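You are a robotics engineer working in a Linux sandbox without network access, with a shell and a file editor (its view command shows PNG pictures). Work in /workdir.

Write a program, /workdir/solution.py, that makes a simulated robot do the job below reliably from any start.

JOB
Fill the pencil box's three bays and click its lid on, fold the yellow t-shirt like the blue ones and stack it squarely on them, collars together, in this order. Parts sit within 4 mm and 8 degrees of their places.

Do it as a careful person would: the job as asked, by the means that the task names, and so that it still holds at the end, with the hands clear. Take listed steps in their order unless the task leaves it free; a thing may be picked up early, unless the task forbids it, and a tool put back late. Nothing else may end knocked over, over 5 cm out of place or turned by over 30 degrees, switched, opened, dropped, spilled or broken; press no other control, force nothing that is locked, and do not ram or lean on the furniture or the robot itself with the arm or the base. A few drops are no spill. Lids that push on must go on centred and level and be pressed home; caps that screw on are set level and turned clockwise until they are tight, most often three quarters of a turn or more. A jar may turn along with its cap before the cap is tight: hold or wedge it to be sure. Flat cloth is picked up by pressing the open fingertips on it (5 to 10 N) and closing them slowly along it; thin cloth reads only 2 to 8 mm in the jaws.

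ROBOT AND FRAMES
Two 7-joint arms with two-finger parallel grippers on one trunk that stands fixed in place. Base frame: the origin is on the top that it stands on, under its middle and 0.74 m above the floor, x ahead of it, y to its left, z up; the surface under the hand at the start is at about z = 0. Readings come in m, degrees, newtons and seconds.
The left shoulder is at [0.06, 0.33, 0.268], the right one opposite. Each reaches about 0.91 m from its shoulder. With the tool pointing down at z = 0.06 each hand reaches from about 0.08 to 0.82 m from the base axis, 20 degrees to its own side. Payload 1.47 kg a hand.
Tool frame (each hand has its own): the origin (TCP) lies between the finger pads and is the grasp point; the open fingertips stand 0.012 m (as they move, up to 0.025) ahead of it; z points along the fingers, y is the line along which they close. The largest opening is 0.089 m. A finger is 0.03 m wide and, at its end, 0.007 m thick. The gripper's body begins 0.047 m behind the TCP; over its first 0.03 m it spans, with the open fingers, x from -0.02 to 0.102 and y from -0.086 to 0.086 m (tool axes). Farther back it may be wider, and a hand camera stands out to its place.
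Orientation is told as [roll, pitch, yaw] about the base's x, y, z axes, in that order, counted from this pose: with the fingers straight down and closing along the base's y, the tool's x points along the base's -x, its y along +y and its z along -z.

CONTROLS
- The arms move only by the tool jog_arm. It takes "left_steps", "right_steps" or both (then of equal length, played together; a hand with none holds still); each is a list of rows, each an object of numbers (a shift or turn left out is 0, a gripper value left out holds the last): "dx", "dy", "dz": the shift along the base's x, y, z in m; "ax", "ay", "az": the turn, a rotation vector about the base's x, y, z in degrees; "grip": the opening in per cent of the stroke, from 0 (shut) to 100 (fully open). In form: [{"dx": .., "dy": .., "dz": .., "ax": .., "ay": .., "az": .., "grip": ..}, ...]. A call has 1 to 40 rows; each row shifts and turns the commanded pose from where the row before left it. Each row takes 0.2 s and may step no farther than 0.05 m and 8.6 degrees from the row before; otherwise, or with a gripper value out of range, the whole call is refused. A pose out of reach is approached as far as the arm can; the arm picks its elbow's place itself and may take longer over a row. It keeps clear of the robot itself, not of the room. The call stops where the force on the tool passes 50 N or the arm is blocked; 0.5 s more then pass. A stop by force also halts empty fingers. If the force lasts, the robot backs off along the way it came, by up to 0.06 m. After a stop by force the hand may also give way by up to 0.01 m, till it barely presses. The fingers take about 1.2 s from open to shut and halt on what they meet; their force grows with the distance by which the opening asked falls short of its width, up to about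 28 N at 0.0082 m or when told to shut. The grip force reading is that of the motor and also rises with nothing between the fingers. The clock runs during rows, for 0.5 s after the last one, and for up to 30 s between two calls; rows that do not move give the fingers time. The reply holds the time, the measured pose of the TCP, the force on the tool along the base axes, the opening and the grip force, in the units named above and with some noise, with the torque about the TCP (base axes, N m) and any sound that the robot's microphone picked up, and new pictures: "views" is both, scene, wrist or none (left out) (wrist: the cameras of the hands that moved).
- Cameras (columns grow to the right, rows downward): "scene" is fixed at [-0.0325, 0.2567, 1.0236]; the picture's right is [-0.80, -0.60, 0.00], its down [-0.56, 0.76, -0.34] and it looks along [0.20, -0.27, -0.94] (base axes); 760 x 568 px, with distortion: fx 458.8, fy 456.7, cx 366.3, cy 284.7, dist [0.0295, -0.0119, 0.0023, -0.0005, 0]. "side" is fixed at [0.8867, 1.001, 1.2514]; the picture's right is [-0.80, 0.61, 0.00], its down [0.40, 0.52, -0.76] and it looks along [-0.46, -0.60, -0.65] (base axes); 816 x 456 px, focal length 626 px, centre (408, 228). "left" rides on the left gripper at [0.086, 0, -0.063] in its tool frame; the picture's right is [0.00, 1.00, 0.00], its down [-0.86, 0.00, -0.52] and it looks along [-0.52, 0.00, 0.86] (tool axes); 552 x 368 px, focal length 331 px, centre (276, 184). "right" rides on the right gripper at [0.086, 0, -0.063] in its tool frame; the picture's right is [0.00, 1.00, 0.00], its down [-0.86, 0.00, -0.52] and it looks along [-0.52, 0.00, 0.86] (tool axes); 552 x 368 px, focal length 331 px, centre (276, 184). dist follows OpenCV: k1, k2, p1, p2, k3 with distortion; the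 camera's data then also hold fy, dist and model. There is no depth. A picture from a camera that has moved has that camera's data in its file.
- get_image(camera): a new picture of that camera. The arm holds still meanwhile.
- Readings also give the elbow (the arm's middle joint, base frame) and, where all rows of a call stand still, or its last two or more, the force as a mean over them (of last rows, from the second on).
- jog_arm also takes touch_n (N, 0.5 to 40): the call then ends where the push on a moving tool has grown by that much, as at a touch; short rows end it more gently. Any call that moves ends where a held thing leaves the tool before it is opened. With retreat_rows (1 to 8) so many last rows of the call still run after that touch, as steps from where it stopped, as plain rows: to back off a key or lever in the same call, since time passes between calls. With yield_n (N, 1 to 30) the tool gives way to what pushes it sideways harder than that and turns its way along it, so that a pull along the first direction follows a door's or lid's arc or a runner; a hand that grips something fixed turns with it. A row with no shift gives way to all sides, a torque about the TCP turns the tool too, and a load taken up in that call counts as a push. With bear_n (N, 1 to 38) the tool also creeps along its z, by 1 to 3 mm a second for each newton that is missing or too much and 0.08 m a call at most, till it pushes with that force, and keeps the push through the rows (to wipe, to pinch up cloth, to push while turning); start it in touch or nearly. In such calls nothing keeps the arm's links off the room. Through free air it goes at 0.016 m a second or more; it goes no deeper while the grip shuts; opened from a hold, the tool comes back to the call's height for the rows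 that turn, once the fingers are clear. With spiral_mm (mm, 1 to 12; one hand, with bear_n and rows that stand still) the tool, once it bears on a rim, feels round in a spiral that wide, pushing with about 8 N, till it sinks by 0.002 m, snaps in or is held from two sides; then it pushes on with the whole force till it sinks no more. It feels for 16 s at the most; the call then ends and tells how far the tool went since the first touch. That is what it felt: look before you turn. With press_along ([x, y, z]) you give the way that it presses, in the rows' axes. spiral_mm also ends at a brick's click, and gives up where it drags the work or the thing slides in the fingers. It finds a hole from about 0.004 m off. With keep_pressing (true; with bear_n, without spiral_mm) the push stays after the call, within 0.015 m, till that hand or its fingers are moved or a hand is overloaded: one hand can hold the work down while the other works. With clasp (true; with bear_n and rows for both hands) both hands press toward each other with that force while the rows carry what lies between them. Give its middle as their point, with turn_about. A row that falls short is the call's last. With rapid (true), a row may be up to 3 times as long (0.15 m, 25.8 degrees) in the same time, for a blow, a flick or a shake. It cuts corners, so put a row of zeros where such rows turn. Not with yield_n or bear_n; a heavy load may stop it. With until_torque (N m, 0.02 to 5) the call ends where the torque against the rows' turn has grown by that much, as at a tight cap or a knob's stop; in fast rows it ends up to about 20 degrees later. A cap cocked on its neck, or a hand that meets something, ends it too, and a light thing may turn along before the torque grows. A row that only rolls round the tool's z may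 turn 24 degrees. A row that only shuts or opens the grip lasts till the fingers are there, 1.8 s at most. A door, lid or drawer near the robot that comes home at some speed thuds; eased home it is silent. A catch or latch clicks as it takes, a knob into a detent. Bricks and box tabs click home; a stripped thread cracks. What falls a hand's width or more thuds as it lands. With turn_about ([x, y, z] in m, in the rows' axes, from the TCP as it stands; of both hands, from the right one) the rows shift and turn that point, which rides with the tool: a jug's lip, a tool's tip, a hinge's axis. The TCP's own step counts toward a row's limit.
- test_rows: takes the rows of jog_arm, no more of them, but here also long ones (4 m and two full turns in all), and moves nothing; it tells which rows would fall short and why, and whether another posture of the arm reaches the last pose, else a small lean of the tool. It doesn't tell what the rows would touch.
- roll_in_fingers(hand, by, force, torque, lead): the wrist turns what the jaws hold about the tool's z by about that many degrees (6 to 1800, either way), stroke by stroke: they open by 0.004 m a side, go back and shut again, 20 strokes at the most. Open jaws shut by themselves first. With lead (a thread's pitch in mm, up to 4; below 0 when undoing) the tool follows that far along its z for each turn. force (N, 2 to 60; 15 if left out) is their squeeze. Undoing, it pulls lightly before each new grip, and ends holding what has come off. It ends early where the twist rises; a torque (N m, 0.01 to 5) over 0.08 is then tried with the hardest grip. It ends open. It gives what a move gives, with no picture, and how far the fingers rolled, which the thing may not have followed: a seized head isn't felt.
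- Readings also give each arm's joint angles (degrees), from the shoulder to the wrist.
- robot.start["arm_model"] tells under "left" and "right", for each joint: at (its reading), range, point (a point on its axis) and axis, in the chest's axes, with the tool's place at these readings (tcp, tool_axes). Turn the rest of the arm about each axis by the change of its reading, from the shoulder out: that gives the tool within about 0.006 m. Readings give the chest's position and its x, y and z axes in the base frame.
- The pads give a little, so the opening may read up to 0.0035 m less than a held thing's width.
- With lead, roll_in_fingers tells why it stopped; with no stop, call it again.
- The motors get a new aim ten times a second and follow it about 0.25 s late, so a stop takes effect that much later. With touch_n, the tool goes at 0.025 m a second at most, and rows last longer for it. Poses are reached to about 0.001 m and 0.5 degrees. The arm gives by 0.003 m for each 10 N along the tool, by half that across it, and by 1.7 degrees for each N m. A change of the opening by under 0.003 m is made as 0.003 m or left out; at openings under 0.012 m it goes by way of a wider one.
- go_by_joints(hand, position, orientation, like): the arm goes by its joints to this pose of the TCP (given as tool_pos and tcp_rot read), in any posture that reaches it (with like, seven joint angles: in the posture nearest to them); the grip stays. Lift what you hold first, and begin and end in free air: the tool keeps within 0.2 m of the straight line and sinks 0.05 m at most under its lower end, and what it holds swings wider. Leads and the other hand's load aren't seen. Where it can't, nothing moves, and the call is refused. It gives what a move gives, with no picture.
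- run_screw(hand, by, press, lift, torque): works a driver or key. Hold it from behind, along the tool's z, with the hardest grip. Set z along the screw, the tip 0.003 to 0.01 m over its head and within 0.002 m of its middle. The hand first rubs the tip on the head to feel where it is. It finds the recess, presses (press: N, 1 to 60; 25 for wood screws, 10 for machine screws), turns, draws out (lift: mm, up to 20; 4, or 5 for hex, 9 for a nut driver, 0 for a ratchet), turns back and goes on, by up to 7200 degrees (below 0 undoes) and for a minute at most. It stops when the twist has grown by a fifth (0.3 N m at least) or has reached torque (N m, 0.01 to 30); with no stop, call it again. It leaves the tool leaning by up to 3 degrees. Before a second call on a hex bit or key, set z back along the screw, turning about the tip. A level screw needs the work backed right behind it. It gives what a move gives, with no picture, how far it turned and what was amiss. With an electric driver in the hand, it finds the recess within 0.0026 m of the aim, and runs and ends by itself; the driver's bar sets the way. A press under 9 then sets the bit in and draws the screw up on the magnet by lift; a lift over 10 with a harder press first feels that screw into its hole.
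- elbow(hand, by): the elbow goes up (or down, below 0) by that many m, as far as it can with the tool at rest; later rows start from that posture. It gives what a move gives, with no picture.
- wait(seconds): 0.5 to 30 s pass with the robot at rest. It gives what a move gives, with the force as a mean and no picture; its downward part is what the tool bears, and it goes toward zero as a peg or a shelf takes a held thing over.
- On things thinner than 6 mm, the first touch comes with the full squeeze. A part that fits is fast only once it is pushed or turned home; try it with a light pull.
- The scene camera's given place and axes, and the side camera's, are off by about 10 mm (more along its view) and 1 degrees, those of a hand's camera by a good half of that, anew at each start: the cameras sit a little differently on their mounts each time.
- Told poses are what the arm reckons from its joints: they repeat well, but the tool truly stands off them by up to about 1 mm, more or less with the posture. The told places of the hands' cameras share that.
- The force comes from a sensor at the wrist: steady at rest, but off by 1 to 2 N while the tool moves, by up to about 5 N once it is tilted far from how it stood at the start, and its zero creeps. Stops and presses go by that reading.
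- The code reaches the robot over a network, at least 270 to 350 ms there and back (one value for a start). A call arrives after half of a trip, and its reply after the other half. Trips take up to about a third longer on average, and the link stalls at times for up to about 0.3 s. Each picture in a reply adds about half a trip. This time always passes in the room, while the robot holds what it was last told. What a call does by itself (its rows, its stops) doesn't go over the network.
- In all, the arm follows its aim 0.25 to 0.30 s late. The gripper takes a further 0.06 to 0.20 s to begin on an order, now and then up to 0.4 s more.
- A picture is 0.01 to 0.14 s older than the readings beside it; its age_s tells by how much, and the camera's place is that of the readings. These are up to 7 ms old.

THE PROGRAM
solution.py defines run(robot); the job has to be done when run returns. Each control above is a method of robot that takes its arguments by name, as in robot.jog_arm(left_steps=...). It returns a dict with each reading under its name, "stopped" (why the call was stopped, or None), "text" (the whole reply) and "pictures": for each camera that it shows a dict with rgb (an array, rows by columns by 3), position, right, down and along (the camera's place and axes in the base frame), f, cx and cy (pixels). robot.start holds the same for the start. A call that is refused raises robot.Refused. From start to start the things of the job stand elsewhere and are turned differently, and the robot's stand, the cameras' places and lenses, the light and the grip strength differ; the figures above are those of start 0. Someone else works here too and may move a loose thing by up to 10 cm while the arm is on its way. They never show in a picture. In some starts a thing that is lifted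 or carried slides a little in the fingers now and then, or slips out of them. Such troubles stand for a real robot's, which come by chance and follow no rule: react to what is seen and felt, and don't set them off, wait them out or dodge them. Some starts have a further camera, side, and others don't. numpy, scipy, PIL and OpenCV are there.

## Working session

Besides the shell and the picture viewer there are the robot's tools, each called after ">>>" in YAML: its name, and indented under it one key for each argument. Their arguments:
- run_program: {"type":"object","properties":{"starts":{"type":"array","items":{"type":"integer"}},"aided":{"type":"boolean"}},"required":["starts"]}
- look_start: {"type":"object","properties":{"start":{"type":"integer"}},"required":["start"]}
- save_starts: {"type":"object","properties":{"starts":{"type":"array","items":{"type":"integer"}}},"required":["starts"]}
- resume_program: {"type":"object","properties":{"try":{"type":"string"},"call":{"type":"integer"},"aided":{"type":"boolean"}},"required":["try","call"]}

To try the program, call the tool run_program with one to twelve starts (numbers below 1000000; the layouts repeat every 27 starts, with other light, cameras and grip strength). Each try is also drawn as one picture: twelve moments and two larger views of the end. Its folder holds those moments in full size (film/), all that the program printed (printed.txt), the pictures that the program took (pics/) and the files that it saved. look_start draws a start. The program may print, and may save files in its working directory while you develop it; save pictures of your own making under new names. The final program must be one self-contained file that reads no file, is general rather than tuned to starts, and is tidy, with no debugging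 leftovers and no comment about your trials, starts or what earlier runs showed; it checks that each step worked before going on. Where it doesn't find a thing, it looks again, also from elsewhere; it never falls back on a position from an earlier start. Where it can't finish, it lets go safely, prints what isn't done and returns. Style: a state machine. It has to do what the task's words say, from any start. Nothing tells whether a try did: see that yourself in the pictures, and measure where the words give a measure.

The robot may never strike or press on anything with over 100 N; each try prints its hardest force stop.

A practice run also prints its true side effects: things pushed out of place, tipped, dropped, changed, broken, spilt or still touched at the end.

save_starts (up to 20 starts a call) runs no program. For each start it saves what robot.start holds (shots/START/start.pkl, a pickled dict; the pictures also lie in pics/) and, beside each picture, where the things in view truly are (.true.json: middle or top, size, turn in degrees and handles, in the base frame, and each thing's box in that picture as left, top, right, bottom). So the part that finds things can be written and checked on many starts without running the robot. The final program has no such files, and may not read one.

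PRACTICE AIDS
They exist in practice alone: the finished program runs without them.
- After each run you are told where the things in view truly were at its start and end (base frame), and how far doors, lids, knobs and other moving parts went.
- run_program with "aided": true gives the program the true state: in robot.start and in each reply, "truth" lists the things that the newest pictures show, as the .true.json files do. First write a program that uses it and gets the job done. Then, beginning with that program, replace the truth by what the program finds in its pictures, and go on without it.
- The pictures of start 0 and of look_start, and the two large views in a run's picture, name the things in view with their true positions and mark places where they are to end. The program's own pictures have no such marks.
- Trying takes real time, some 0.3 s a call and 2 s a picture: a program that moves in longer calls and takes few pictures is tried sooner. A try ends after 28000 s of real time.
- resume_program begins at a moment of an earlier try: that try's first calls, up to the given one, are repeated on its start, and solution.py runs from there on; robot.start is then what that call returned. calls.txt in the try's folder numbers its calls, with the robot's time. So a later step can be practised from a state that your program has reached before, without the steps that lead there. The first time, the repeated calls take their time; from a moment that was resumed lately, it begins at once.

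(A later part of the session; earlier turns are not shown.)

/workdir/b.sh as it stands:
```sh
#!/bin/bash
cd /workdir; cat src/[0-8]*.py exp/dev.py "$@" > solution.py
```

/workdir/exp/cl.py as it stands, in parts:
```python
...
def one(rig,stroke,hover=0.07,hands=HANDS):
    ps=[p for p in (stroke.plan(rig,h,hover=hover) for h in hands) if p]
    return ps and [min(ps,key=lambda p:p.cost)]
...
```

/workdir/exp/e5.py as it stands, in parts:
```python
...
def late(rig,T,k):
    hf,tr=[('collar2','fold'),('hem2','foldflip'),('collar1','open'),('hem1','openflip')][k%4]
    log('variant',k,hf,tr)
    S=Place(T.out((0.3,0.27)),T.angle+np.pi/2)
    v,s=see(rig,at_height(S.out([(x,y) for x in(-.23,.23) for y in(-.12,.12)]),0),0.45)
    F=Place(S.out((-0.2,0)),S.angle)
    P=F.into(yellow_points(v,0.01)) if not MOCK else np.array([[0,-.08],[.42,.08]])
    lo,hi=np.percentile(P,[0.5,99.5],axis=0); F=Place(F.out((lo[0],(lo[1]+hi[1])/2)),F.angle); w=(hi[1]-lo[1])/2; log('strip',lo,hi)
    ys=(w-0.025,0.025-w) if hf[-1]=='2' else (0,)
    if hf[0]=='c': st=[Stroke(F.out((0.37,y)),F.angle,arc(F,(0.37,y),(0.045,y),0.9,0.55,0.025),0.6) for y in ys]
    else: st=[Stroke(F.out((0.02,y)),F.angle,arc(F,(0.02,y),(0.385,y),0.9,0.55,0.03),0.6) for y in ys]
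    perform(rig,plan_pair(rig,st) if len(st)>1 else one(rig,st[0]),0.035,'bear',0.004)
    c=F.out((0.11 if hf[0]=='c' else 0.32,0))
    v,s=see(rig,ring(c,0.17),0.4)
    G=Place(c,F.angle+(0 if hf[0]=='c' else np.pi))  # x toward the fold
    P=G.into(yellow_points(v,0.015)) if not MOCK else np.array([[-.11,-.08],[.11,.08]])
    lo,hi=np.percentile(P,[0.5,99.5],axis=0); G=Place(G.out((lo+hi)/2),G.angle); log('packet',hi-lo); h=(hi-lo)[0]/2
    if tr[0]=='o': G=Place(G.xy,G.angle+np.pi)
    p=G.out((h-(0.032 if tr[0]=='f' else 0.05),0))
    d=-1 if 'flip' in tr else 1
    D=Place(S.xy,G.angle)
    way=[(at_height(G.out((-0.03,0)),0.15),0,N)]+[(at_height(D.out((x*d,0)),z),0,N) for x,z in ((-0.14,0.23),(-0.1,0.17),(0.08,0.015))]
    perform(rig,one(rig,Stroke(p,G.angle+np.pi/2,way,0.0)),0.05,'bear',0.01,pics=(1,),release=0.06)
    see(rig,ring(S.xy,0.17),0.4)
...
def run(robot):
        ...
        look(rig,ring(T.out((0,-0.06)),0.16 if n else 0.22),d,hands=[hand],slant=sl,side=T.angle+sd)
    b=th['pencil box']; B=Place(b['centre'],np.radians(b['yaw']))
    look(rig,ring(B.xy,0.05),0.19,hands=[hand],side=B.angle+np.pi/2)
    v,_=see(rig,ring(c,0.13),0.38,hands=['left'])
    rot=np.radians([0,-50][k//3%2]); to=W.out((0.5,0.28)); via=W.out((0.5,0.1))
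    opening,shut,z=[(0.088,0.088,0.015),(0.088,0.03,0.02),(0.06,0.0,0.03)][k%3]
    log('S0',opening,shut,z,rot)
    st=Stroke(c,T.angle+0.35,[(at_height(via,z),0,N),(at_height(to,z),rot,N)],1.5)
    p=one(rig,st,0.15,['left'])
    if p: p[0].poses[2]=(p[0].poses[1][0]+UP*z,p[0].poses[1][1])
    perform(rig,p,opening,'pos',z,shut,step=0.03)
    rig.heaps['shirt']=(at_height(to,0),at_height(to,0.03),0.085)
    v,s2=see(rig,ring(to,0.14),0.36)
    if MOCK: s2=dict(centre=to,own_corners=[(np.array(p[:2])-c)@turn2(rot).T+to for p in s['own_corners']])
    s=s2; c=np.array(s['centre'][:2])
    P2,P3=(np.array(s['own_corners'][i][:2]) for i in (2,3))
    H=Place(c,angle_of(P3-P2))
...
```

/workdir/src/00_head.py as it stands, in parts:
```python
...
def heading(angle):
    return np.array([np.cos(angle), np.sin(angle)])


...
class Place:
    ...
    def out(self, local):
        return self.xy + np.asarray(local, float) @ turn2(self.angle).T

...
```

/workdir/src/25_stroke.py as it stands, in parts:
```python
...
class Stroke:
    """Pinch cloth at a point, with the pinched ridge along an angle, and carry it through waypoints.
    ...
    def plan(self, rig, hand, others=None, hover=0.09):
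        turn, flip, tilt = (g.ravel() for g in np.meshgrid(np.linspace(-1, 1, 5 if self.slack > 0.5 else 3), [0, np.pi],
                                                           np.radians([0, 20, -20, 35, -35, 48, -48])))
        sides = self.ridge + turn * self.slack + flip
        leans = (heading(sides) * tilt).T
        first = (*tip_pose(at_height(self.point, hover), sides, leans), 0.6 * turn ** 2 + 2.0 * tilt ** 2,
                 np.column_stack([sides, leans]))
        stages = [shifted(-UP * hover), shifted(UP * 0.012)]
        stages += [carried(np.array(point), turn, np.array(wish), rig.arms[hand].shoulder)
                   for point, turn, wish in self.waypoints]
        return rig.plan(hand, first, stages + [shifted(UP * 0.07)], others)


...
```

```bash
cd /workdir && python3 - <<'E'
p='src/25_stroke.py'; s=open(p).read()
s=s.replace("np.linspace(-1, 1, 5 if self.slack > 0.5 else 3)","np.linspace(-1, 1, 3 + 2 * int(self.slack / 0.45))")
open(p,'w').write(s)
p='exp/e5.py'; s=open(p).read()
s=s.replace("Stroke(F.out((0.37,y)),F.angle,","Stroke(F.out((0.37,y)),F.angle+np.pi/2*(y!=0),").replace("Stroke(F.out((0.02,y)),F.angle,","Stroke(F.out((0.02,y)),F.angle+np.pi/2*(y!=0),")
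s=s.replace("p=one(rig,st,0.15,['left'])","p=one(rig,st,0.15,['left']) or one(rig,Stroke(c+heading(T.angle)*0.03,st.ridge,st.waypoints,1.5),0.12,['left'])")
s=s.replace("G.angle+np.pi/2,way,0.0)),0.05","G.angle+np.pi/2,way,0.0)) or one(rig,Stroke(p,G.angle,way,0.0)),0.05")
open(p,'w').write(s)
E
./b.sh exp/cl.py exp/e5.py; (python3 tools/mock.py 26 53 107 >/tmp/o1 2>&1 & python3 tools/mock.py 0 3 > /tmp/o2 2>&1; wait); cat /tmp/o1 /tmp/o2 | grep -E '=====|plans|Setback|Error|in run|in late' | cut -c1-120
```

```text
===== 26
plans [('l', 1.5, [20, 10, 25, 25, 39]), ('r', 4.6, [35, 58, 58, 58, 39])] bear
plans [('l', 0.0, [0, 0, 0, 0, 0])] bear
===== 53
plans [('l', 1.4, [0, 10, 10, 10, 20]), ('r', 7.7, [34, 58, 39, 39, 39])] bear
plans [('l', 0.1, [0, 0, 0, 0, 0])] bear
===== 107
plans [('r', 1.4, [0, 10, 10, 10, 20])] bear
plans [('r', 0.4, [20, 0, 0, 0, 0])] bear
===== 0
plans [('l', 1.5, [20, 20, 0])] pos
plans [('r', 1.1, [0, 0, 40, 40, 20]), ('l', 2.7, [20, 20, 0, 0, 20])] pos
plans [('r', 1.1, [0, 0, 20, 20, 0, 20]), ('l', 0.2, [0, 0, 0, 0, 0, 0])] pos
plans [('l', 0.8, [20, 20, 22, 36, 36])] pos
plans [('l', 0.3, [0, 9, 22, 36, 45])] pos
===== 3
plans [('l', 5.5, [20, 20, 20])] pos
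plans [('r', 1.1, [0, 0, 39, 39, 20]), ('l', 1.1, [20, 20, 0, 0, 20])] pos
plans [('r', 0.6, [0, 0, 20, 0, 0, 20]), ('l', 0.4, [0, 0, 20, 0, 0, 0])] bear
plans [('l', 0.5, [20, 9, 20, 36, 36])] bear
plans [('l', 0.2, [0, 9, 22, 36, 45])] bear
```

>>> run_program:
  starts: [1,2,4,7,5,6,0,3,8,9,10,15]
  aided: true

```text
start 1: the program ran to its end; ended at 114 s after 49 calls; force stops 1, the hardest at 56 N; side effects: none; picture: runs/009_start1/film.png
truly, at the start (base frame, m): pencil box middle [0.292, 0.092, 0.007], turned 159.0 degrees; flat highlighter middle [0.244, -0.025, 0.014], turned 135.0 degrees; small glue stick middle [0.234, -0.085, 0.016], turned 135.0 degrees; school eraser middle [0.393, -0.113, 0.008], turned -132.0 degrees; pencil box lid middle [0.166, -0.102, 0.019], turned 135.0 degrees; yellow t-shirt middle [-0.073, 0.165, 0.032], its own corners (two of the hem, then the upper outer ends) [[-0.01, 0.213, 0.001], [-0.065, 0.166, 0.001], [-0.169, 0.219, 0.001], [0.015, 0.132, 0.001]], the middle of its top edge [-0.155, 0.137, 0.005], 21% lying open; school things board middle [0.202, -0.067, 0.006], turned 135.0 degrees
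truly, at the end (base frame, m): pencil box middle [0.292, 0.092, 0.007], turned 159.0 degrees; flat highlighter middle [0.244, -0.025, 0.014], turned 135.0 degrees; small glue stick middle [0.234, -0.085, 0.016], turned 135.0 degrees; school eraser middle [0.393, -0.113, 0.008], turned -132.0 degrees; pencil box lid middle [0.166, -0.102, 0.019], turned 135.0 degrees; yellow t-shirt middle [-0.31, 0.117, 0.009], its own corners (two of the hem, then the upper outer ends) [[-0.457, 0.068, 0.002], [-0.365, 0.329, 0.002], [-0.112, 0.243, 0.001], [-0.341, -0.117, 0.023]], the middle of its top edge [-0.329, 0.13, 0.006], 57% lying open; folded t-shirt middle [-0.282, 0.513, 0.016], turned 135.0 degrees; folded t-shirt middle [-0.278, 0.524, 0.037], turned 137.0 degrees; shirt board middle [-0.278, 0.517, 0.003], turned 136.0 degrees

start 2: the program ran to its end; ended at 64 s after 29 calls; force stops 1, the hardest at 50 N; side effects: none; picture: runs/009_start2/film.png
truly, at the start (base frame, m): pencil box middle [0.315, 0.091, 0.007], turned 128.0 degrees; flat highlighter middle [0.246, -0.029, 0.014], turned 133.0 degrees; small glue stick middle [0.234, -0.088, 0.016], turned 133.0 degrees; school eraser middle [0.186, 0.107, 0.008], turned -40.0 degrees; pencil box lid middle [0.166, -0.104, 0.019], turned 133.0 degrees; yellow t-shirt middle [-0.058, 0.177, 0.032], its own corners (two of the hem, then the upper outer ends) [[-0.001, 0.233, 0.001], [-0.05, 0.179, 0.001], [-0.16, 0.218, 0.001], [0.034, 0.156, 0.001]], the middle of its top edge [-0.136, 0.139, 0.005], 21% lying open; school things board middle [0.203, -0.07, 0.006], turned 133.0 degrees
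truly, at the end (base frame, m): pencil box middle [0.315, 0.091, 0.007], turned 128.0 degrees; flat highlighter middle [0.246, -0.029, 0.014], turned 133.0 degrees; small glue stick middle [0.234, -0.088, 0.016], turned 133.0 degrees; school eraser middle [0.186, 0.107, 0.008], turned -40.0 degrees; pencil box lid middle [0.166, -0.104, 0.019], turned 133.0 degrees; yellow t-shirt middle [-0.339, 0.097, 0.022], its own corners (two of the hem, then the upper outer ends) [[-0.259, 0.176, 0.002], [-0.329, 0.121, 0.001], [-0.445, 0.146, 0.001], [-0.213, 0.005, 0.002]], the middle of its top edge [-0.429, 0.049, 0.006], 28% lying open; folded t-shirt middle [-0.281, 0.514, 0.037], turned 132.0 degrees; folded t-shirt middle [-0.288, 0.507, 0.016], turned 129.0 degrees; shirt board middle [-0.281, 0.507, 0.003], turned 130.0 degrees

start 4: the program ran to its end; ended at 217 s after 87 calls; force stops 0; side effects: none; picture: runs/009_start4/film.png
truly, at the start (base frame, m): pencil box middle [0.295, 0.096, 0.007], turned 136.0 degrees; flat highlighter middle [0.244, -0.025, 0.014], turned 135.0 degrees; small glue stick middle [0.234, -0.085, 0.016], turned 135.0 degrees; school eraser middle [0.335, -0.057, 0.011], turned -130.0 degrees; pencil box lid middle [0.166, -0.103, 0.019], turned 135.0 degrees; yellow t-shirt middle [-0.043, 0.179, 0.032], its own corners (two of the hem, then the upper outer ends) [[0.013, 0.235, 0.001], [-0.035, 0.181, 0.001], [-0.145, 0.22, 0.001], [0.049, 0.158, 0.001]], the middle of its top edge [-0.121, 0.141, 0.005], 21% lying open; school things board middle [0.202, -0.067, 0.006], turned 135.0 degrees
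truly, at the end (base frame, m): pencil box middle [0.295, 0.096, 0.007], turned 136.0 degrees; flat highlighter middle [0.244, -0.025, 0.014], turned 135.0 degrees; small glue stick middle [0.234, -0.085, 0.016], turned 135.0 degrees; school eraser middle [0.335, -0.057, 0.011], turned -130.0 degrees; pencil box lid middle [0.166, -0.103, 0.019], turned 135.0 degrees; yellow t-shirt middle [-0.43, 0.138, 0.01], its own corners (two of the hem, then the upper outer ends) [[-0.499, 0.084, 0.003], [-0.401, 0.324, 0.002], [-0.223, 0.203, 0.005], [-0.479, 0.021, 0.001]], the middle of its top edge [-0.331, 0.038, 0.011], 58% lying open; school things board middle [0.202, -0.067, 0.006], turned 135.0 degrees

start 7: the program ran to its end; ended at 202 s after 81 calls; force stops 0; side effects: none; picture: runs/009_start7/film.png
truly, at the start (base frame, m): pencil box middle [0.327, 0.03, 0.007], turned 148.0 degrees; flat highlighter middle [0.247, -0.021, 0.014], turned 131.0 degrees; small glue stick middle [0.232, -0.08, 0.016], turned 131.0 degrees; school eraser middle [0.138, -0.196, 0.008], turned -161.0 degrees; pencil box lid middle [0.164, -0.093, 0.019], turned 131.0 degrees; yellow t-shirt middle [-0.112, 0.158, 0.032], its own corners (two of the hem, then the upper outer ends) [[-0.043, 0.198, 0.001], [-0.104, 0.158, 0.001], [-0.2, 0.225, 0.001], [-0.029, 0.114, 0.001]], the middle of its top edge [-0.197, 0.142, 0.005], 20% lying open; school things board middle [0.202, -0.06, 0.006], turned 131.0 degrees
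truly, at the end (base frame, m): pencil box middle [0.327, 0.03, 0.007], turned 148.0 degrees; flat highlighter middle [0.247, -0.021, 0.014], turned 131.0 degrees; small glue stick middle [0.232, -0.08, 0.016], turned 131.0 degrees; school eraser middle [0.138, -0.196, 0.008], turned -161.0 degrees; pencil box lid middle [0.164, -0.093, 0.019], turned 131.0 degrees; yellow t-shirt middle [-0.394, 0.185, 0.008], its own corners (two of the hem, then the upper outer ends) [[-0.484, 0.117, 0.002], [-0.447, 0.333, 0.022], [-0.184, 0.297, 0.009], [-0.497, 0.033, 0.004]], the middle of its top edge [-0.264, 0.071, 0.002], 67% lying open; school things board middle [0.202, -0.06, 0.006], turned 131.0 degrees

start 5: the program ran to its end; ended at 196 s after 81 calls; force stops 0; side effects: none; picture: runs/009_start5/film.png
truly, at the start (base frame, m): pencil box middle [0.331, 0.006, 0.007], turned 127.0 degrees; flat highlighter middle [0.281, -0.071, 0.014], turned 130.0 degrees; small glue stick middle [0.265, -0.13, 0.016], turned 130.0 degrees; school eraser middle [0.477, -0.009, 0.008], turned 132.0 degrees; pencil box lid middle [0.197, -0.142, 0.019], turned 130.0 degrees; yellow t-shirt middle [-0.071, 0.142, 0.032], its own corners (two of the hem, then the upper outer ends) [[-0.004, 0.185, 0.001], [-0.063, 0.143, 0.001], [-0.162, 0.204, 0.001], [0.015, 0.102, 0.001]], the middle of its top edge [-0.155, 0.121, 0.005], 20% lying open; school things board middle [0.235, -0.109, 0.006], turned 130.0 degrees
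truly, at the end (base frame, m): pencil box middle [0.331, 0.006, 0.007], turned 127.0 degrees; flat highlighter middle [0.281, -0.071, 0.014], turned 130.0 degrees; small glue stick middle [0.265, -0.13, 0.016], turned 130.0 degrees; school eraser middle [0.477, -0.009, 0.008], turned 132.0 degrees; pencil box lid middle [0.197, -0.142, 0.019], turned 130.0 degrees; yellow t-shirt middle [-0.43, 0.185, 0.008], its own corners (two of the hem, then the upper outer ends) [[-0.573, 0.191, 0.002], [-0.431, 0.332, 0.002], [-0.319, 0.13, 0.015], [-0.444, 0.056, 0.001]], the middle of its top edge [-0.297, 0.064, 0.003], 58% lying open; school things board middle [0.235, -0.109, 0.006], turned 130.0 degrees

start 6: the program ran to its end; ended at 209 s after 86 calls; force stops 0; side effects: none; picture: runs/009_start6/film.png
truly, at the start (base frame, m): pencil box middle [0.326, 0.038, 0.007], turned 130.0 degrees; flat highlighter middle [0.15, 0.045, 0.008], turned -108.0 degrees; small glue stick middle [0.269, -0.12, 0.016], turned 135.0 degrees; school eraser middle [0.343, -0.112, 0.014], turned -114.0 degrees; pencil box lid middle [0.202, -0.138, 0.019], turned 135.0 degrees; yellow t-shirt middle [-0.004, 0.153, 0.032], its own corners (two of the hem, then the upper outer ends) [[0.059, 0.202, 0.001], [0.004, 0.154, 0.001], [-0.101, 0.204, 0.001], [0.086, 0.122, 0.001]], the middle of its top edge [-0.085, 0.123, 0.005], 20% lying open; school things board middle [0.237, -0.102, 0.006], turned 135.0 degrees
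truly, at the end (base frame, m): pencil box middle [0.326, 0.038, 0.007], turned 130.0 degrees; flat highlighter middle [0.15, 0.045, 0.008], turned -108.0 degrees; small glue stick middle [0.269, -0.12, 0.016], turned 135.0 degrees; school eraser middle [0.343, -0.112, 0.014], turned -114.0 degrees; pencil box lid middle [0.202, -0.138, 0.019], turned 135.0 degrees; yellow t-shirt middle [-0.429, 0.134, 0.007], its own corners (two of the hem, then the upper outer ends) [[-0.582, 0.147, 0.004], [-0.472, 0.362, 0.005], [-0.193, 0.192, 0.005], [-0.455, -0.033, 0.002]], the middle of its top edge [-0.329, -0.024, 0.002], 69% lying open; school things board middle [0.237, -0.102, 0.006], turned 135.0 degrees

start 0: the program ran to its end; ended at 68 s after 31 calls; force stops 0; side effects: none; picture: runs/009_start0/film.png
truly, at the start (base frame, m): pencil box middle [0.347, -0.022, 0.007], turned 134.0 degrees; flat highlighter middle [0.23, -0.311, 0.008], turned -16.0 degrees; small glue stick middle [0.304, -0.155, 0.016], turned 135.0 degrees; school eraser middle [0.422, -0.204, 0.008], turned 176.0 degrees; pencil box lid middle [0.237, -0.173, 0.019], turned 135.0 degrees; yellow t-shirt middle [0.015, 0.129, 0.032], its own corners (two of the hem, then the upper outer ends) [[0.068, 0.188, 0.001], [0.022, 0.131, 0.001], [-0.089, 0.164, 0.001], [0.108, 0.113, 0.001]], the middle of its top edge [-0.061, 0.086, 0.005], 20% lying open; school things board middle [0.272, -0.138, 0.006], turned 135.0 degrees
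truly, at the end (base frame, m): pencil box middle [0.347, -0.022, 0.007], turned 134.0 degrees; flat highlighter middle [0.23, -0.311, 0.008], turned -16.0 degrees; small glue stick middle [0.304, -0.155, 0.016], turned 135.0 degrees; school eraser middle [0.422, -0.204, 0.008], turned 176.0 degrees; pencil box lid middle [0.237, -0.173, 0.019], turned 135.0 degrees; yellow t-shirt middle [0.004, 0.133, 0.027], its own corners (two of the hem, then the upper outer ends) [[0.063, 0.194, 0.001], [0.01, 0.136, 0.001], [-0.099, 0.166, 0.001], [0.108, 0.114, 0.001]], the middle of its top edge [-0.068, 0.084, 0.005], 22% lying open; folded t-shirt middle [-0.211, 0.47, 0.037], turned 140.0 degrees; folded t-shirt middle [-0.214, 0.456, 0.016], turned 137.0 degrees; shirt board middle [-0.211, 0.463, 0.003], turned 139.0 degrees

start 3: the program ran to its end; ended at 140 s after 55 calls; force stops 0; side effects: none; picture: runs/009_start3/film.png
truly, at the start (base frame, m): pencil box middle [0.405, 0.004, 0.007], turned 144.0 degrees; flat highlighter middle [0.315, -0.085, 0.014], turned 138.0 degrees; small glue stick middle [0.307, -0.146, 0.016], turned 138.0 degrees; school eraser middle [0.216, -0.301, 0.008], turned -61.0 degrees; pencil box lid middle [0.241, -0.167, 0.019], turned 138.0 degrees; yellow t-shirt middle [0.05, 0.131, 0.032], its own corners (two of the hem, then the upper outer ends) [[0.11, 0.182, 0.001], [0.057, 0.132, 0.001], [-0.049, 0.18, 0.001], [0.14, 0.102, 0.001]], the middle of its top edge [-0.031, 0.099, 0.005], 21% lying open; school things board middle [0.274, -0.13, 0.006], turned 138.0 degrees
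truly, at the end (base frame, m): pencil box middle [0.405, 0.004, 0.007], turned 144.0 degrees; flat highlighter middle [0.315, -0.085, 0.014], turned 138.0 degrees; small glue stick middle [0.307, -0.146, 0.016], turned 138.0 degrees; school eraser middle [0.216, -0.301, 0.008], turned -61.0 degrees; pencil box lid middle [0.241, -0.167, 0.019], turned 138.0 degrees; yellow t-shirt middle [-0.422, 0.148, 0.007], its own corners (two of the hem, then the upper outer ends) [[-0.523, 0.024, 0.002], [-0.391, 0.284, 0.002], [-0.311, 0.246, 0.001], [-0.436, -0.026, 0.001]], the middle of its top edge [-0.271, 0.082, 0.002], 66% lying open; school things board middle [0.274, -0.13, 0.006], turned 138.0 degrees

start 8: the program ran to its end; ended at 207 s after 78 calls; force stops 0; side effects: none; picture: runs/009_start8/film.png
truly, at the start (base frame, m): pencil box middle [0.372, -0.002, 0.007], turned 123.0 degrees; flat highlighter middle [0.31, -0.092, 0.014], turned 132.0 degrees; small glue stick middle [0.296, -0.151, 0.016], turned 132.0 degrees; school eraser middle [0.453, -0.139, 0.008], turned -69.0 degrees; pencil box lid middle [0.228, -0.165, 0.019], turned 132.0 degrees; yellow t-shirt middle [0.049, 0.165, 0.032], its own corners (two of the hem, then the upper outer ends) [[0.108, 0.219, 0.001], [0.057, 0.167, 0.001], [-0.051, 0.211, 0.001], [0.14, 0.14, 0.001]], the middle of its top edge [-0.03, 0.13, 0.005], 20% lying open; school things board middle [0.265, -0.132, 0.006], turned 132.0 degrees
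truly, at the end (base frame, m): pencil box middle [0.372, -0.002, 0.007], turned 123.0 degrees; flat highlighter middle [0.31, -0.092, 0.014], turned 132.0 degrees; small glue stick middle [0.296, -0.151, 0.016], turned 132.0 degrees; school eraser middle [0.453, -0.139, 0.008], turned -69.0 degrees; pencil box lid middle [0.228, -0.165, 0.019], turned 132.0 degrees; yellow t-shirt middle [-0.415, 0.158, 0.008], its own corners (two of the hem, then the upper outer ends) [[-0.562, 0.18, 0.004], [-0.436, 0.384, 0.01], [-0.168, 0.187, 0.001], [-0.451, 0.106, 0.001]], the middle of its top edge [-0.331, -0.007, 0.002], 70% lying open; school things board middle [0.265, -0.132, 0.006], turned 132.0 degrees

start 9: the program ran to its end; ended at 185 s after 75 calls; force stops 0; side effects: none; picture: runs/009_start9/film.png
truly, at the start (base frame, m): pencil box middle [0.4, 0.012, 0.007], turned 142.0 degrees; flat highlighter middle [0.315, -0.095, 0.014], turned 135.0 degrees; small glue stick middle [0.304, -0.155, 0.016], turned 135.0 degrees; school eraser middle [0.208, -0.041, 0.008], turned -135.0 degrees; pencil box lid middle [0.237, -0.173, 0.019], turned 135.0 degrees; yellow t-shirt middle [0.045, 0.159, 0.032], its own corners (two of the hem, then the upper outer ends) [[0.101, 0.215, 0.001], [0.052, 0.161, 0.001], [-0.057, 0.201, 0.001], [0.137, 0.138, 0.001]], the middle of its top edge [-0.033, 0.121, 0.005], 21% lying open; school things board middle [0.272, -0.138, 0.006], turned 135.0 degrees
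truly, at the end (base frame, m): pencil box middle [0.4, 0.012, 0.007], turned 142.0 degrees; flat highlighter middle [0.315, -0.095, 0.014], turned 135.0 degrees; small glue stick middle [0.304, -0.155, 0.016], turned 135.0 degrees; school eraser middle [0.208, -0.041, 0.008], turned -135.0 degrees; pencil box lid middle [0.237, -0.173, 0.019], turned 135.0 degrees; yellow t-shirt middle [-0.438, 0.132, 0.008], its own corners (two of the hem, then the upper outer ends) [[-0.594, 0.15, 0.002], [-0.479, 0.326, 0.002], [-0.247, 0.198, 0.008], [-0.467, 0.006, 0.01]], the middle of its top edge [-0.305, 0.005, 0.002], 72% lying open; school things board middle [0.272, -0.138, 0.006], turned 135.0 degrees

start 10: the program ran to its end; ended at 197 s after 76 calls; force stops 0; side effects: none; picture: runs/009_start10/film.png
truly, at the start (base frame, m): pencil box middle [0.294, 0.061, 0.007], turned 135.0 degrees; flat highlighter middle [0.245, -0.019, 0.014], turned 105.0 degrees; small glue stick middle [0.218, -0.083, 0.016], turned 132.0 degrees; school eraser middle [0.378, 0.072, 0.008], turned -14.0 degrees; pencil box lid middle [0.149, -0.097, 0.019], turned 132.0 degrees; yellow t-shirt middle [-0.104, 0.186, 0.032], its own corners (two of the hem, then the upper outer ends) [[-0.035, 0.225, 0.001], [-0.096, 0.186, 0.001], [-0.192, 0.253, 0.001], [-0.021, 0.141, 0.001]], the middle of its top edge [-0.19, 0.17, 0.005], 21% lying open; school things board middle [0.187, -0.064, 0.006], turned 132.0 degrees
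truly, at the end (base frame, m): pencil box middle [0.294, 0.061, 0.007], turned 135.0 degrees; flat highlighter middle [0.245, -0.019, 0.014], turned 105.0 degrees; small glue stick middle [0.218, -0.083, 0.016], turned 132.0 degrees; school eraser middle [0.378, 0.072, 0.008], turned -14.0 degrees; pencil box lid middle [0.149, -0.097, 0.019], turned 132.0 degrees; yellow t-shirt middle [-0.349, 0.135, 0.008], its own corners (two of the hem, then the upper outer ends) [[-0.608, 0.15, 0.002], [-0.419, 0.328, 0.007], [-0.234, 0.147, 0.021], [-0.358, -0.035, 0.003]], the middle of its top edge [-0.175, 0.048, 0.002], 71% lying open; school things board middle [0.187, -0.064, 0.006], turned 132.0 degrees

start 15: the program ran to its end; ended at 194 s after 74 calls; force stops 0; side effects: none; picture: runs/009_start15/film.png
truly, at the start (base frame, m): pencil box middle [0.281, 0.055, 0.007], turned 133.0 degrees; flat highlighter middle [0.389, 0.055, 0.008], turned -53.0 degrees; small glue stick middle [0.232, -0.079, 0.016], turned 137.0 degrees; school eraser middle [0.388, -0.105, 0.008], turned 15.0 degrees; pencil box lid middle [0.165, -0.099, 0.019], turned 137.0 degrees; yellow t-shirt middle [-0.1, 0.184, 0.032], its own corners (two of the hem, then the upper outer ends) [[-0.032, 0.224, 0.001], [-0.093, 0.184, 0.001], [-0.189, 0.25, 0.001], [-0.017, 0.14, 0.001]], the middle of its top edge [-0.186, 0.167, 0.005], 20% lying open; school things board middle [0.199, -0.063, 0.006], turned 137.0 degrees
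truly, at the end (base frame, m): pencil box middle [0.281, 0.055, 0.007], turned 133.0 degrees; flat highlighter middle [0.389, 0.055, 0.008], turned -53.0 degrees; small glue stick middle [0.232, -0.079, 0.016], turned 137.0 degrees; school eraser middle [0.388, -0.105, 0.008], turned 15.0 degrees; pencil box lid middle [0.165, -0.099, 0.019], turned 137.0 degrees; yellow t-shirt middle [-0.364, 0.108, 0.009], its own corners (two of the hem, then the upper outer ends) [[-0.617, 0.095, 0.002], [-0.463, 0.291, 0.002], [-0.255, 0.12, 0.019], [-0.354, -0.054, 0.001]], the middle of its top edge [-0.18, 0.052, 0.002], 66% lying open; school things board middle [0.199, -0.063, 0.006], turned 137.0 degrees
```

>>> resume_program:
  try: "008_start26"
  call: 44
  aided: true

```text
start 26: the program ran to its end; ended at 209 s after 30 calls; force stops 0; side effects: none; picture: runs/010_start26/film.png
truly, at the start (base frame, m): pencil box middle [0.293, 0.501, 0.007], turned -150.0 degrees; flat highlighter middle [0.204, 0.523, 0.008], turned 40.0 degrees; small glue stick middle [0.438, 0.446, 0.016], turned -135.0 degrees; school eraser middle [0.6, 0.401, 0.008], turned 77.0 degrees; pencil box lid middle [0.456, 0.378, 0.019], turned -135.0 degrees; yellow t-shirt middle [0.208, 0.117, 0.032], its own corners (two of the hem, then the upper outer ends) [[0.156, 0.177, 0.001], [0.207, 0.125, 0.001], [0.159, 0.018, 0.001], [0.236, 0.207, 0.001]], the middle of its top edge [0.24, 0.036, 0.005], 20% lying open
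truly, at the end (base frame, m): pencil box middle [0.293, 0.501, 0.007], turned -150.0 degrees; flat highlighter middle [0.204, 0.523, 0.008], turned 40.0 degrees; small glue stick middle [0.438, 0.446, 0.016], turned -135.0 degrees; school eraser middle [0.6, 0.401, 0.008], turned 77.0 degrees; pencil box lid middle [0.456, 0.378, 0.019], turned -135.0 degrees; yellow t-shirt middle [0.409, -0.018, 0.022], its own corners (two of the hem, then the upper outer ends) [[0.393, -0.034, 0.004], [0.302, 0.069, 0.005], [0.437, 0.087, 0.008], [0.466, 0.007, 0.026]], the middle of its top edge [0.367, -0.046, 0.048], 23% lying open; folded t-shirt middle [-0.188, -0.07, 0.037], turned -134.0 degrees; folded t-shirt middle [-0.178, -0.074, 0.016], turned -136.0 degrees; shirt board middle [-0.181, -0.07, 0.003], turned -135.0 degrees
```

>>> resume_program:
  try: "008_start26"
  call: 44
  aided: true

```text
start 26: the program ran to its end; ended at 226 s after 34 calls; force stops 0; side effects: none; picture: runs/011_start26/film.png
truly, at the start (base frame, m): pencil box middle [0.293, 0.501, 0.007], turned -150.0 degrees; flat highlighter middle [0.204, 0.523, 0.008], turned 40.0 degrees; small glue stick middle [0.438, 0.446, 0.016], turned -135.0 degrees; school eraser middle [0.6, 0.401, 0.008], turned 77.0 degrees; pencil box lid middle [0.456, 0.378, 0.019], turned -135.0 degrees; yellow t-shirt middle [0.208, 0.117, 0.032], its own corners (two of the hem, then the upper outer ends) [[0.156, 0.177, 0.001], [0.207, 0.125, 0.001], [0.159, 0.018, 0.001], [0.236, 0.207, 0.001]], the middle of its top edge [0.24, 0.036, 0.005], 20% lying open
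truly, at the end (base frame, m): pencil box middle [0.293, 0.501, 0.007], turned -150.0 degrees; flat highlighter middle [0.204, 0.523, 0.008], turned 40.0 degrees; small glue stick middle [0.438, 0.446, 0.016], turned -135.0 degrees; school eraser middle [0.6, 0.401, 0.008], turned 77.0 degrees; pencil box lid middle [0.456, 0.378, 0.019], turned -135.0 degrees; yellow t-shirt middle [0.412, 0.025, 0.02], its own corners (two of the hem, then the upper outer ends) [[0.529, 0.045, 0.01], [0.308, 0.099, 0.009], [0.403, 0.118, 0.033], [0.46, -0.005, 0.02]], the middle of its top edge [0.425, -0.034, 0.035], 25% lying open; school things board middle [0.421, 0.414, 0.006], turned -135.0 degrees
```

```bash
cd /workdir; for d in runs/009_start{4,7,9} runs/01[01]_*; do echo $d $(stat -c %w $d/log.txt | cut -c12-19) $(stat -c %y $d/log.txt | cut -c12-19); done; for s in 1 2 0 3; do echo == $s; grep -E "stopped|Setback|Error|refused|in run" runs/009_start$s/log.txt | cut -c1-260; done; SEL='slice(1,None)' python3 tools/looks.py view/a.png 270 0.3 009 1 4 7 5 6 2;  SEL='slice(1,None)' python3 tools/looks.py view/b.png 270 0.3 009 3 8 9 10 15 0
```

```text
runs/009_start4 01:00:05 01:11:47
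runs/009_start7 01:00:04 01:13:27
runs/009_start9 01:00:25 01:12:59
runs/010_start26 01:15:58 01:25:35
runs/011_start26 01:26:12 01:30:59
== 1
  #49 go_by_joints real 1.2 (381) t=113.7 stopped (right hand): the force on the tool passed its limit at 56 N (the readings are fro ('r', [-0.2931, -0.2384, 1.0106], [2.9, -0.5, -7.4], 0.04)
  File "solution.py", line 732, in run
  File "solution.py", line 796, in run
    raise Setback(reply["stopped"])
<run_path>.Setback: stopped (right hand): the force on the tool passed its limit at 56 N (the readings are from after the stop); the commanded pose is now the measured one
== 2
  #29 go_by_joints real 2.9 (212) t=63.7 stopped (right hand): the force on the tool passed its limit at 50 N (the readings are fro ('r', [-0.1061, -0.1189, 0.6047], [0.3, 1.3, -3.3], 0.089)
  File "solution.py", line 732, in run
  File "solution.py", line 794, in run
    raise Setback(reply["stopped"])
<run_path>.Setback: stopped (right hand): the force on the tool passed its limit at 50 N (the readings are from after the stop) (hand on the robot's body); the commanded pose is now the measured one
== 0
  File "solution.py", line 732, in run
  File "solution.py", line 794, in run
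    if not plans or not all(plans): raise Setback('no plan')
<run_path>.Setback: no plan
== 3
  File "solution.py", line 732, in run
  File "solution.py", line 814, in run
ValueError: zero-size array to reduction operation maximum which has no identity
```

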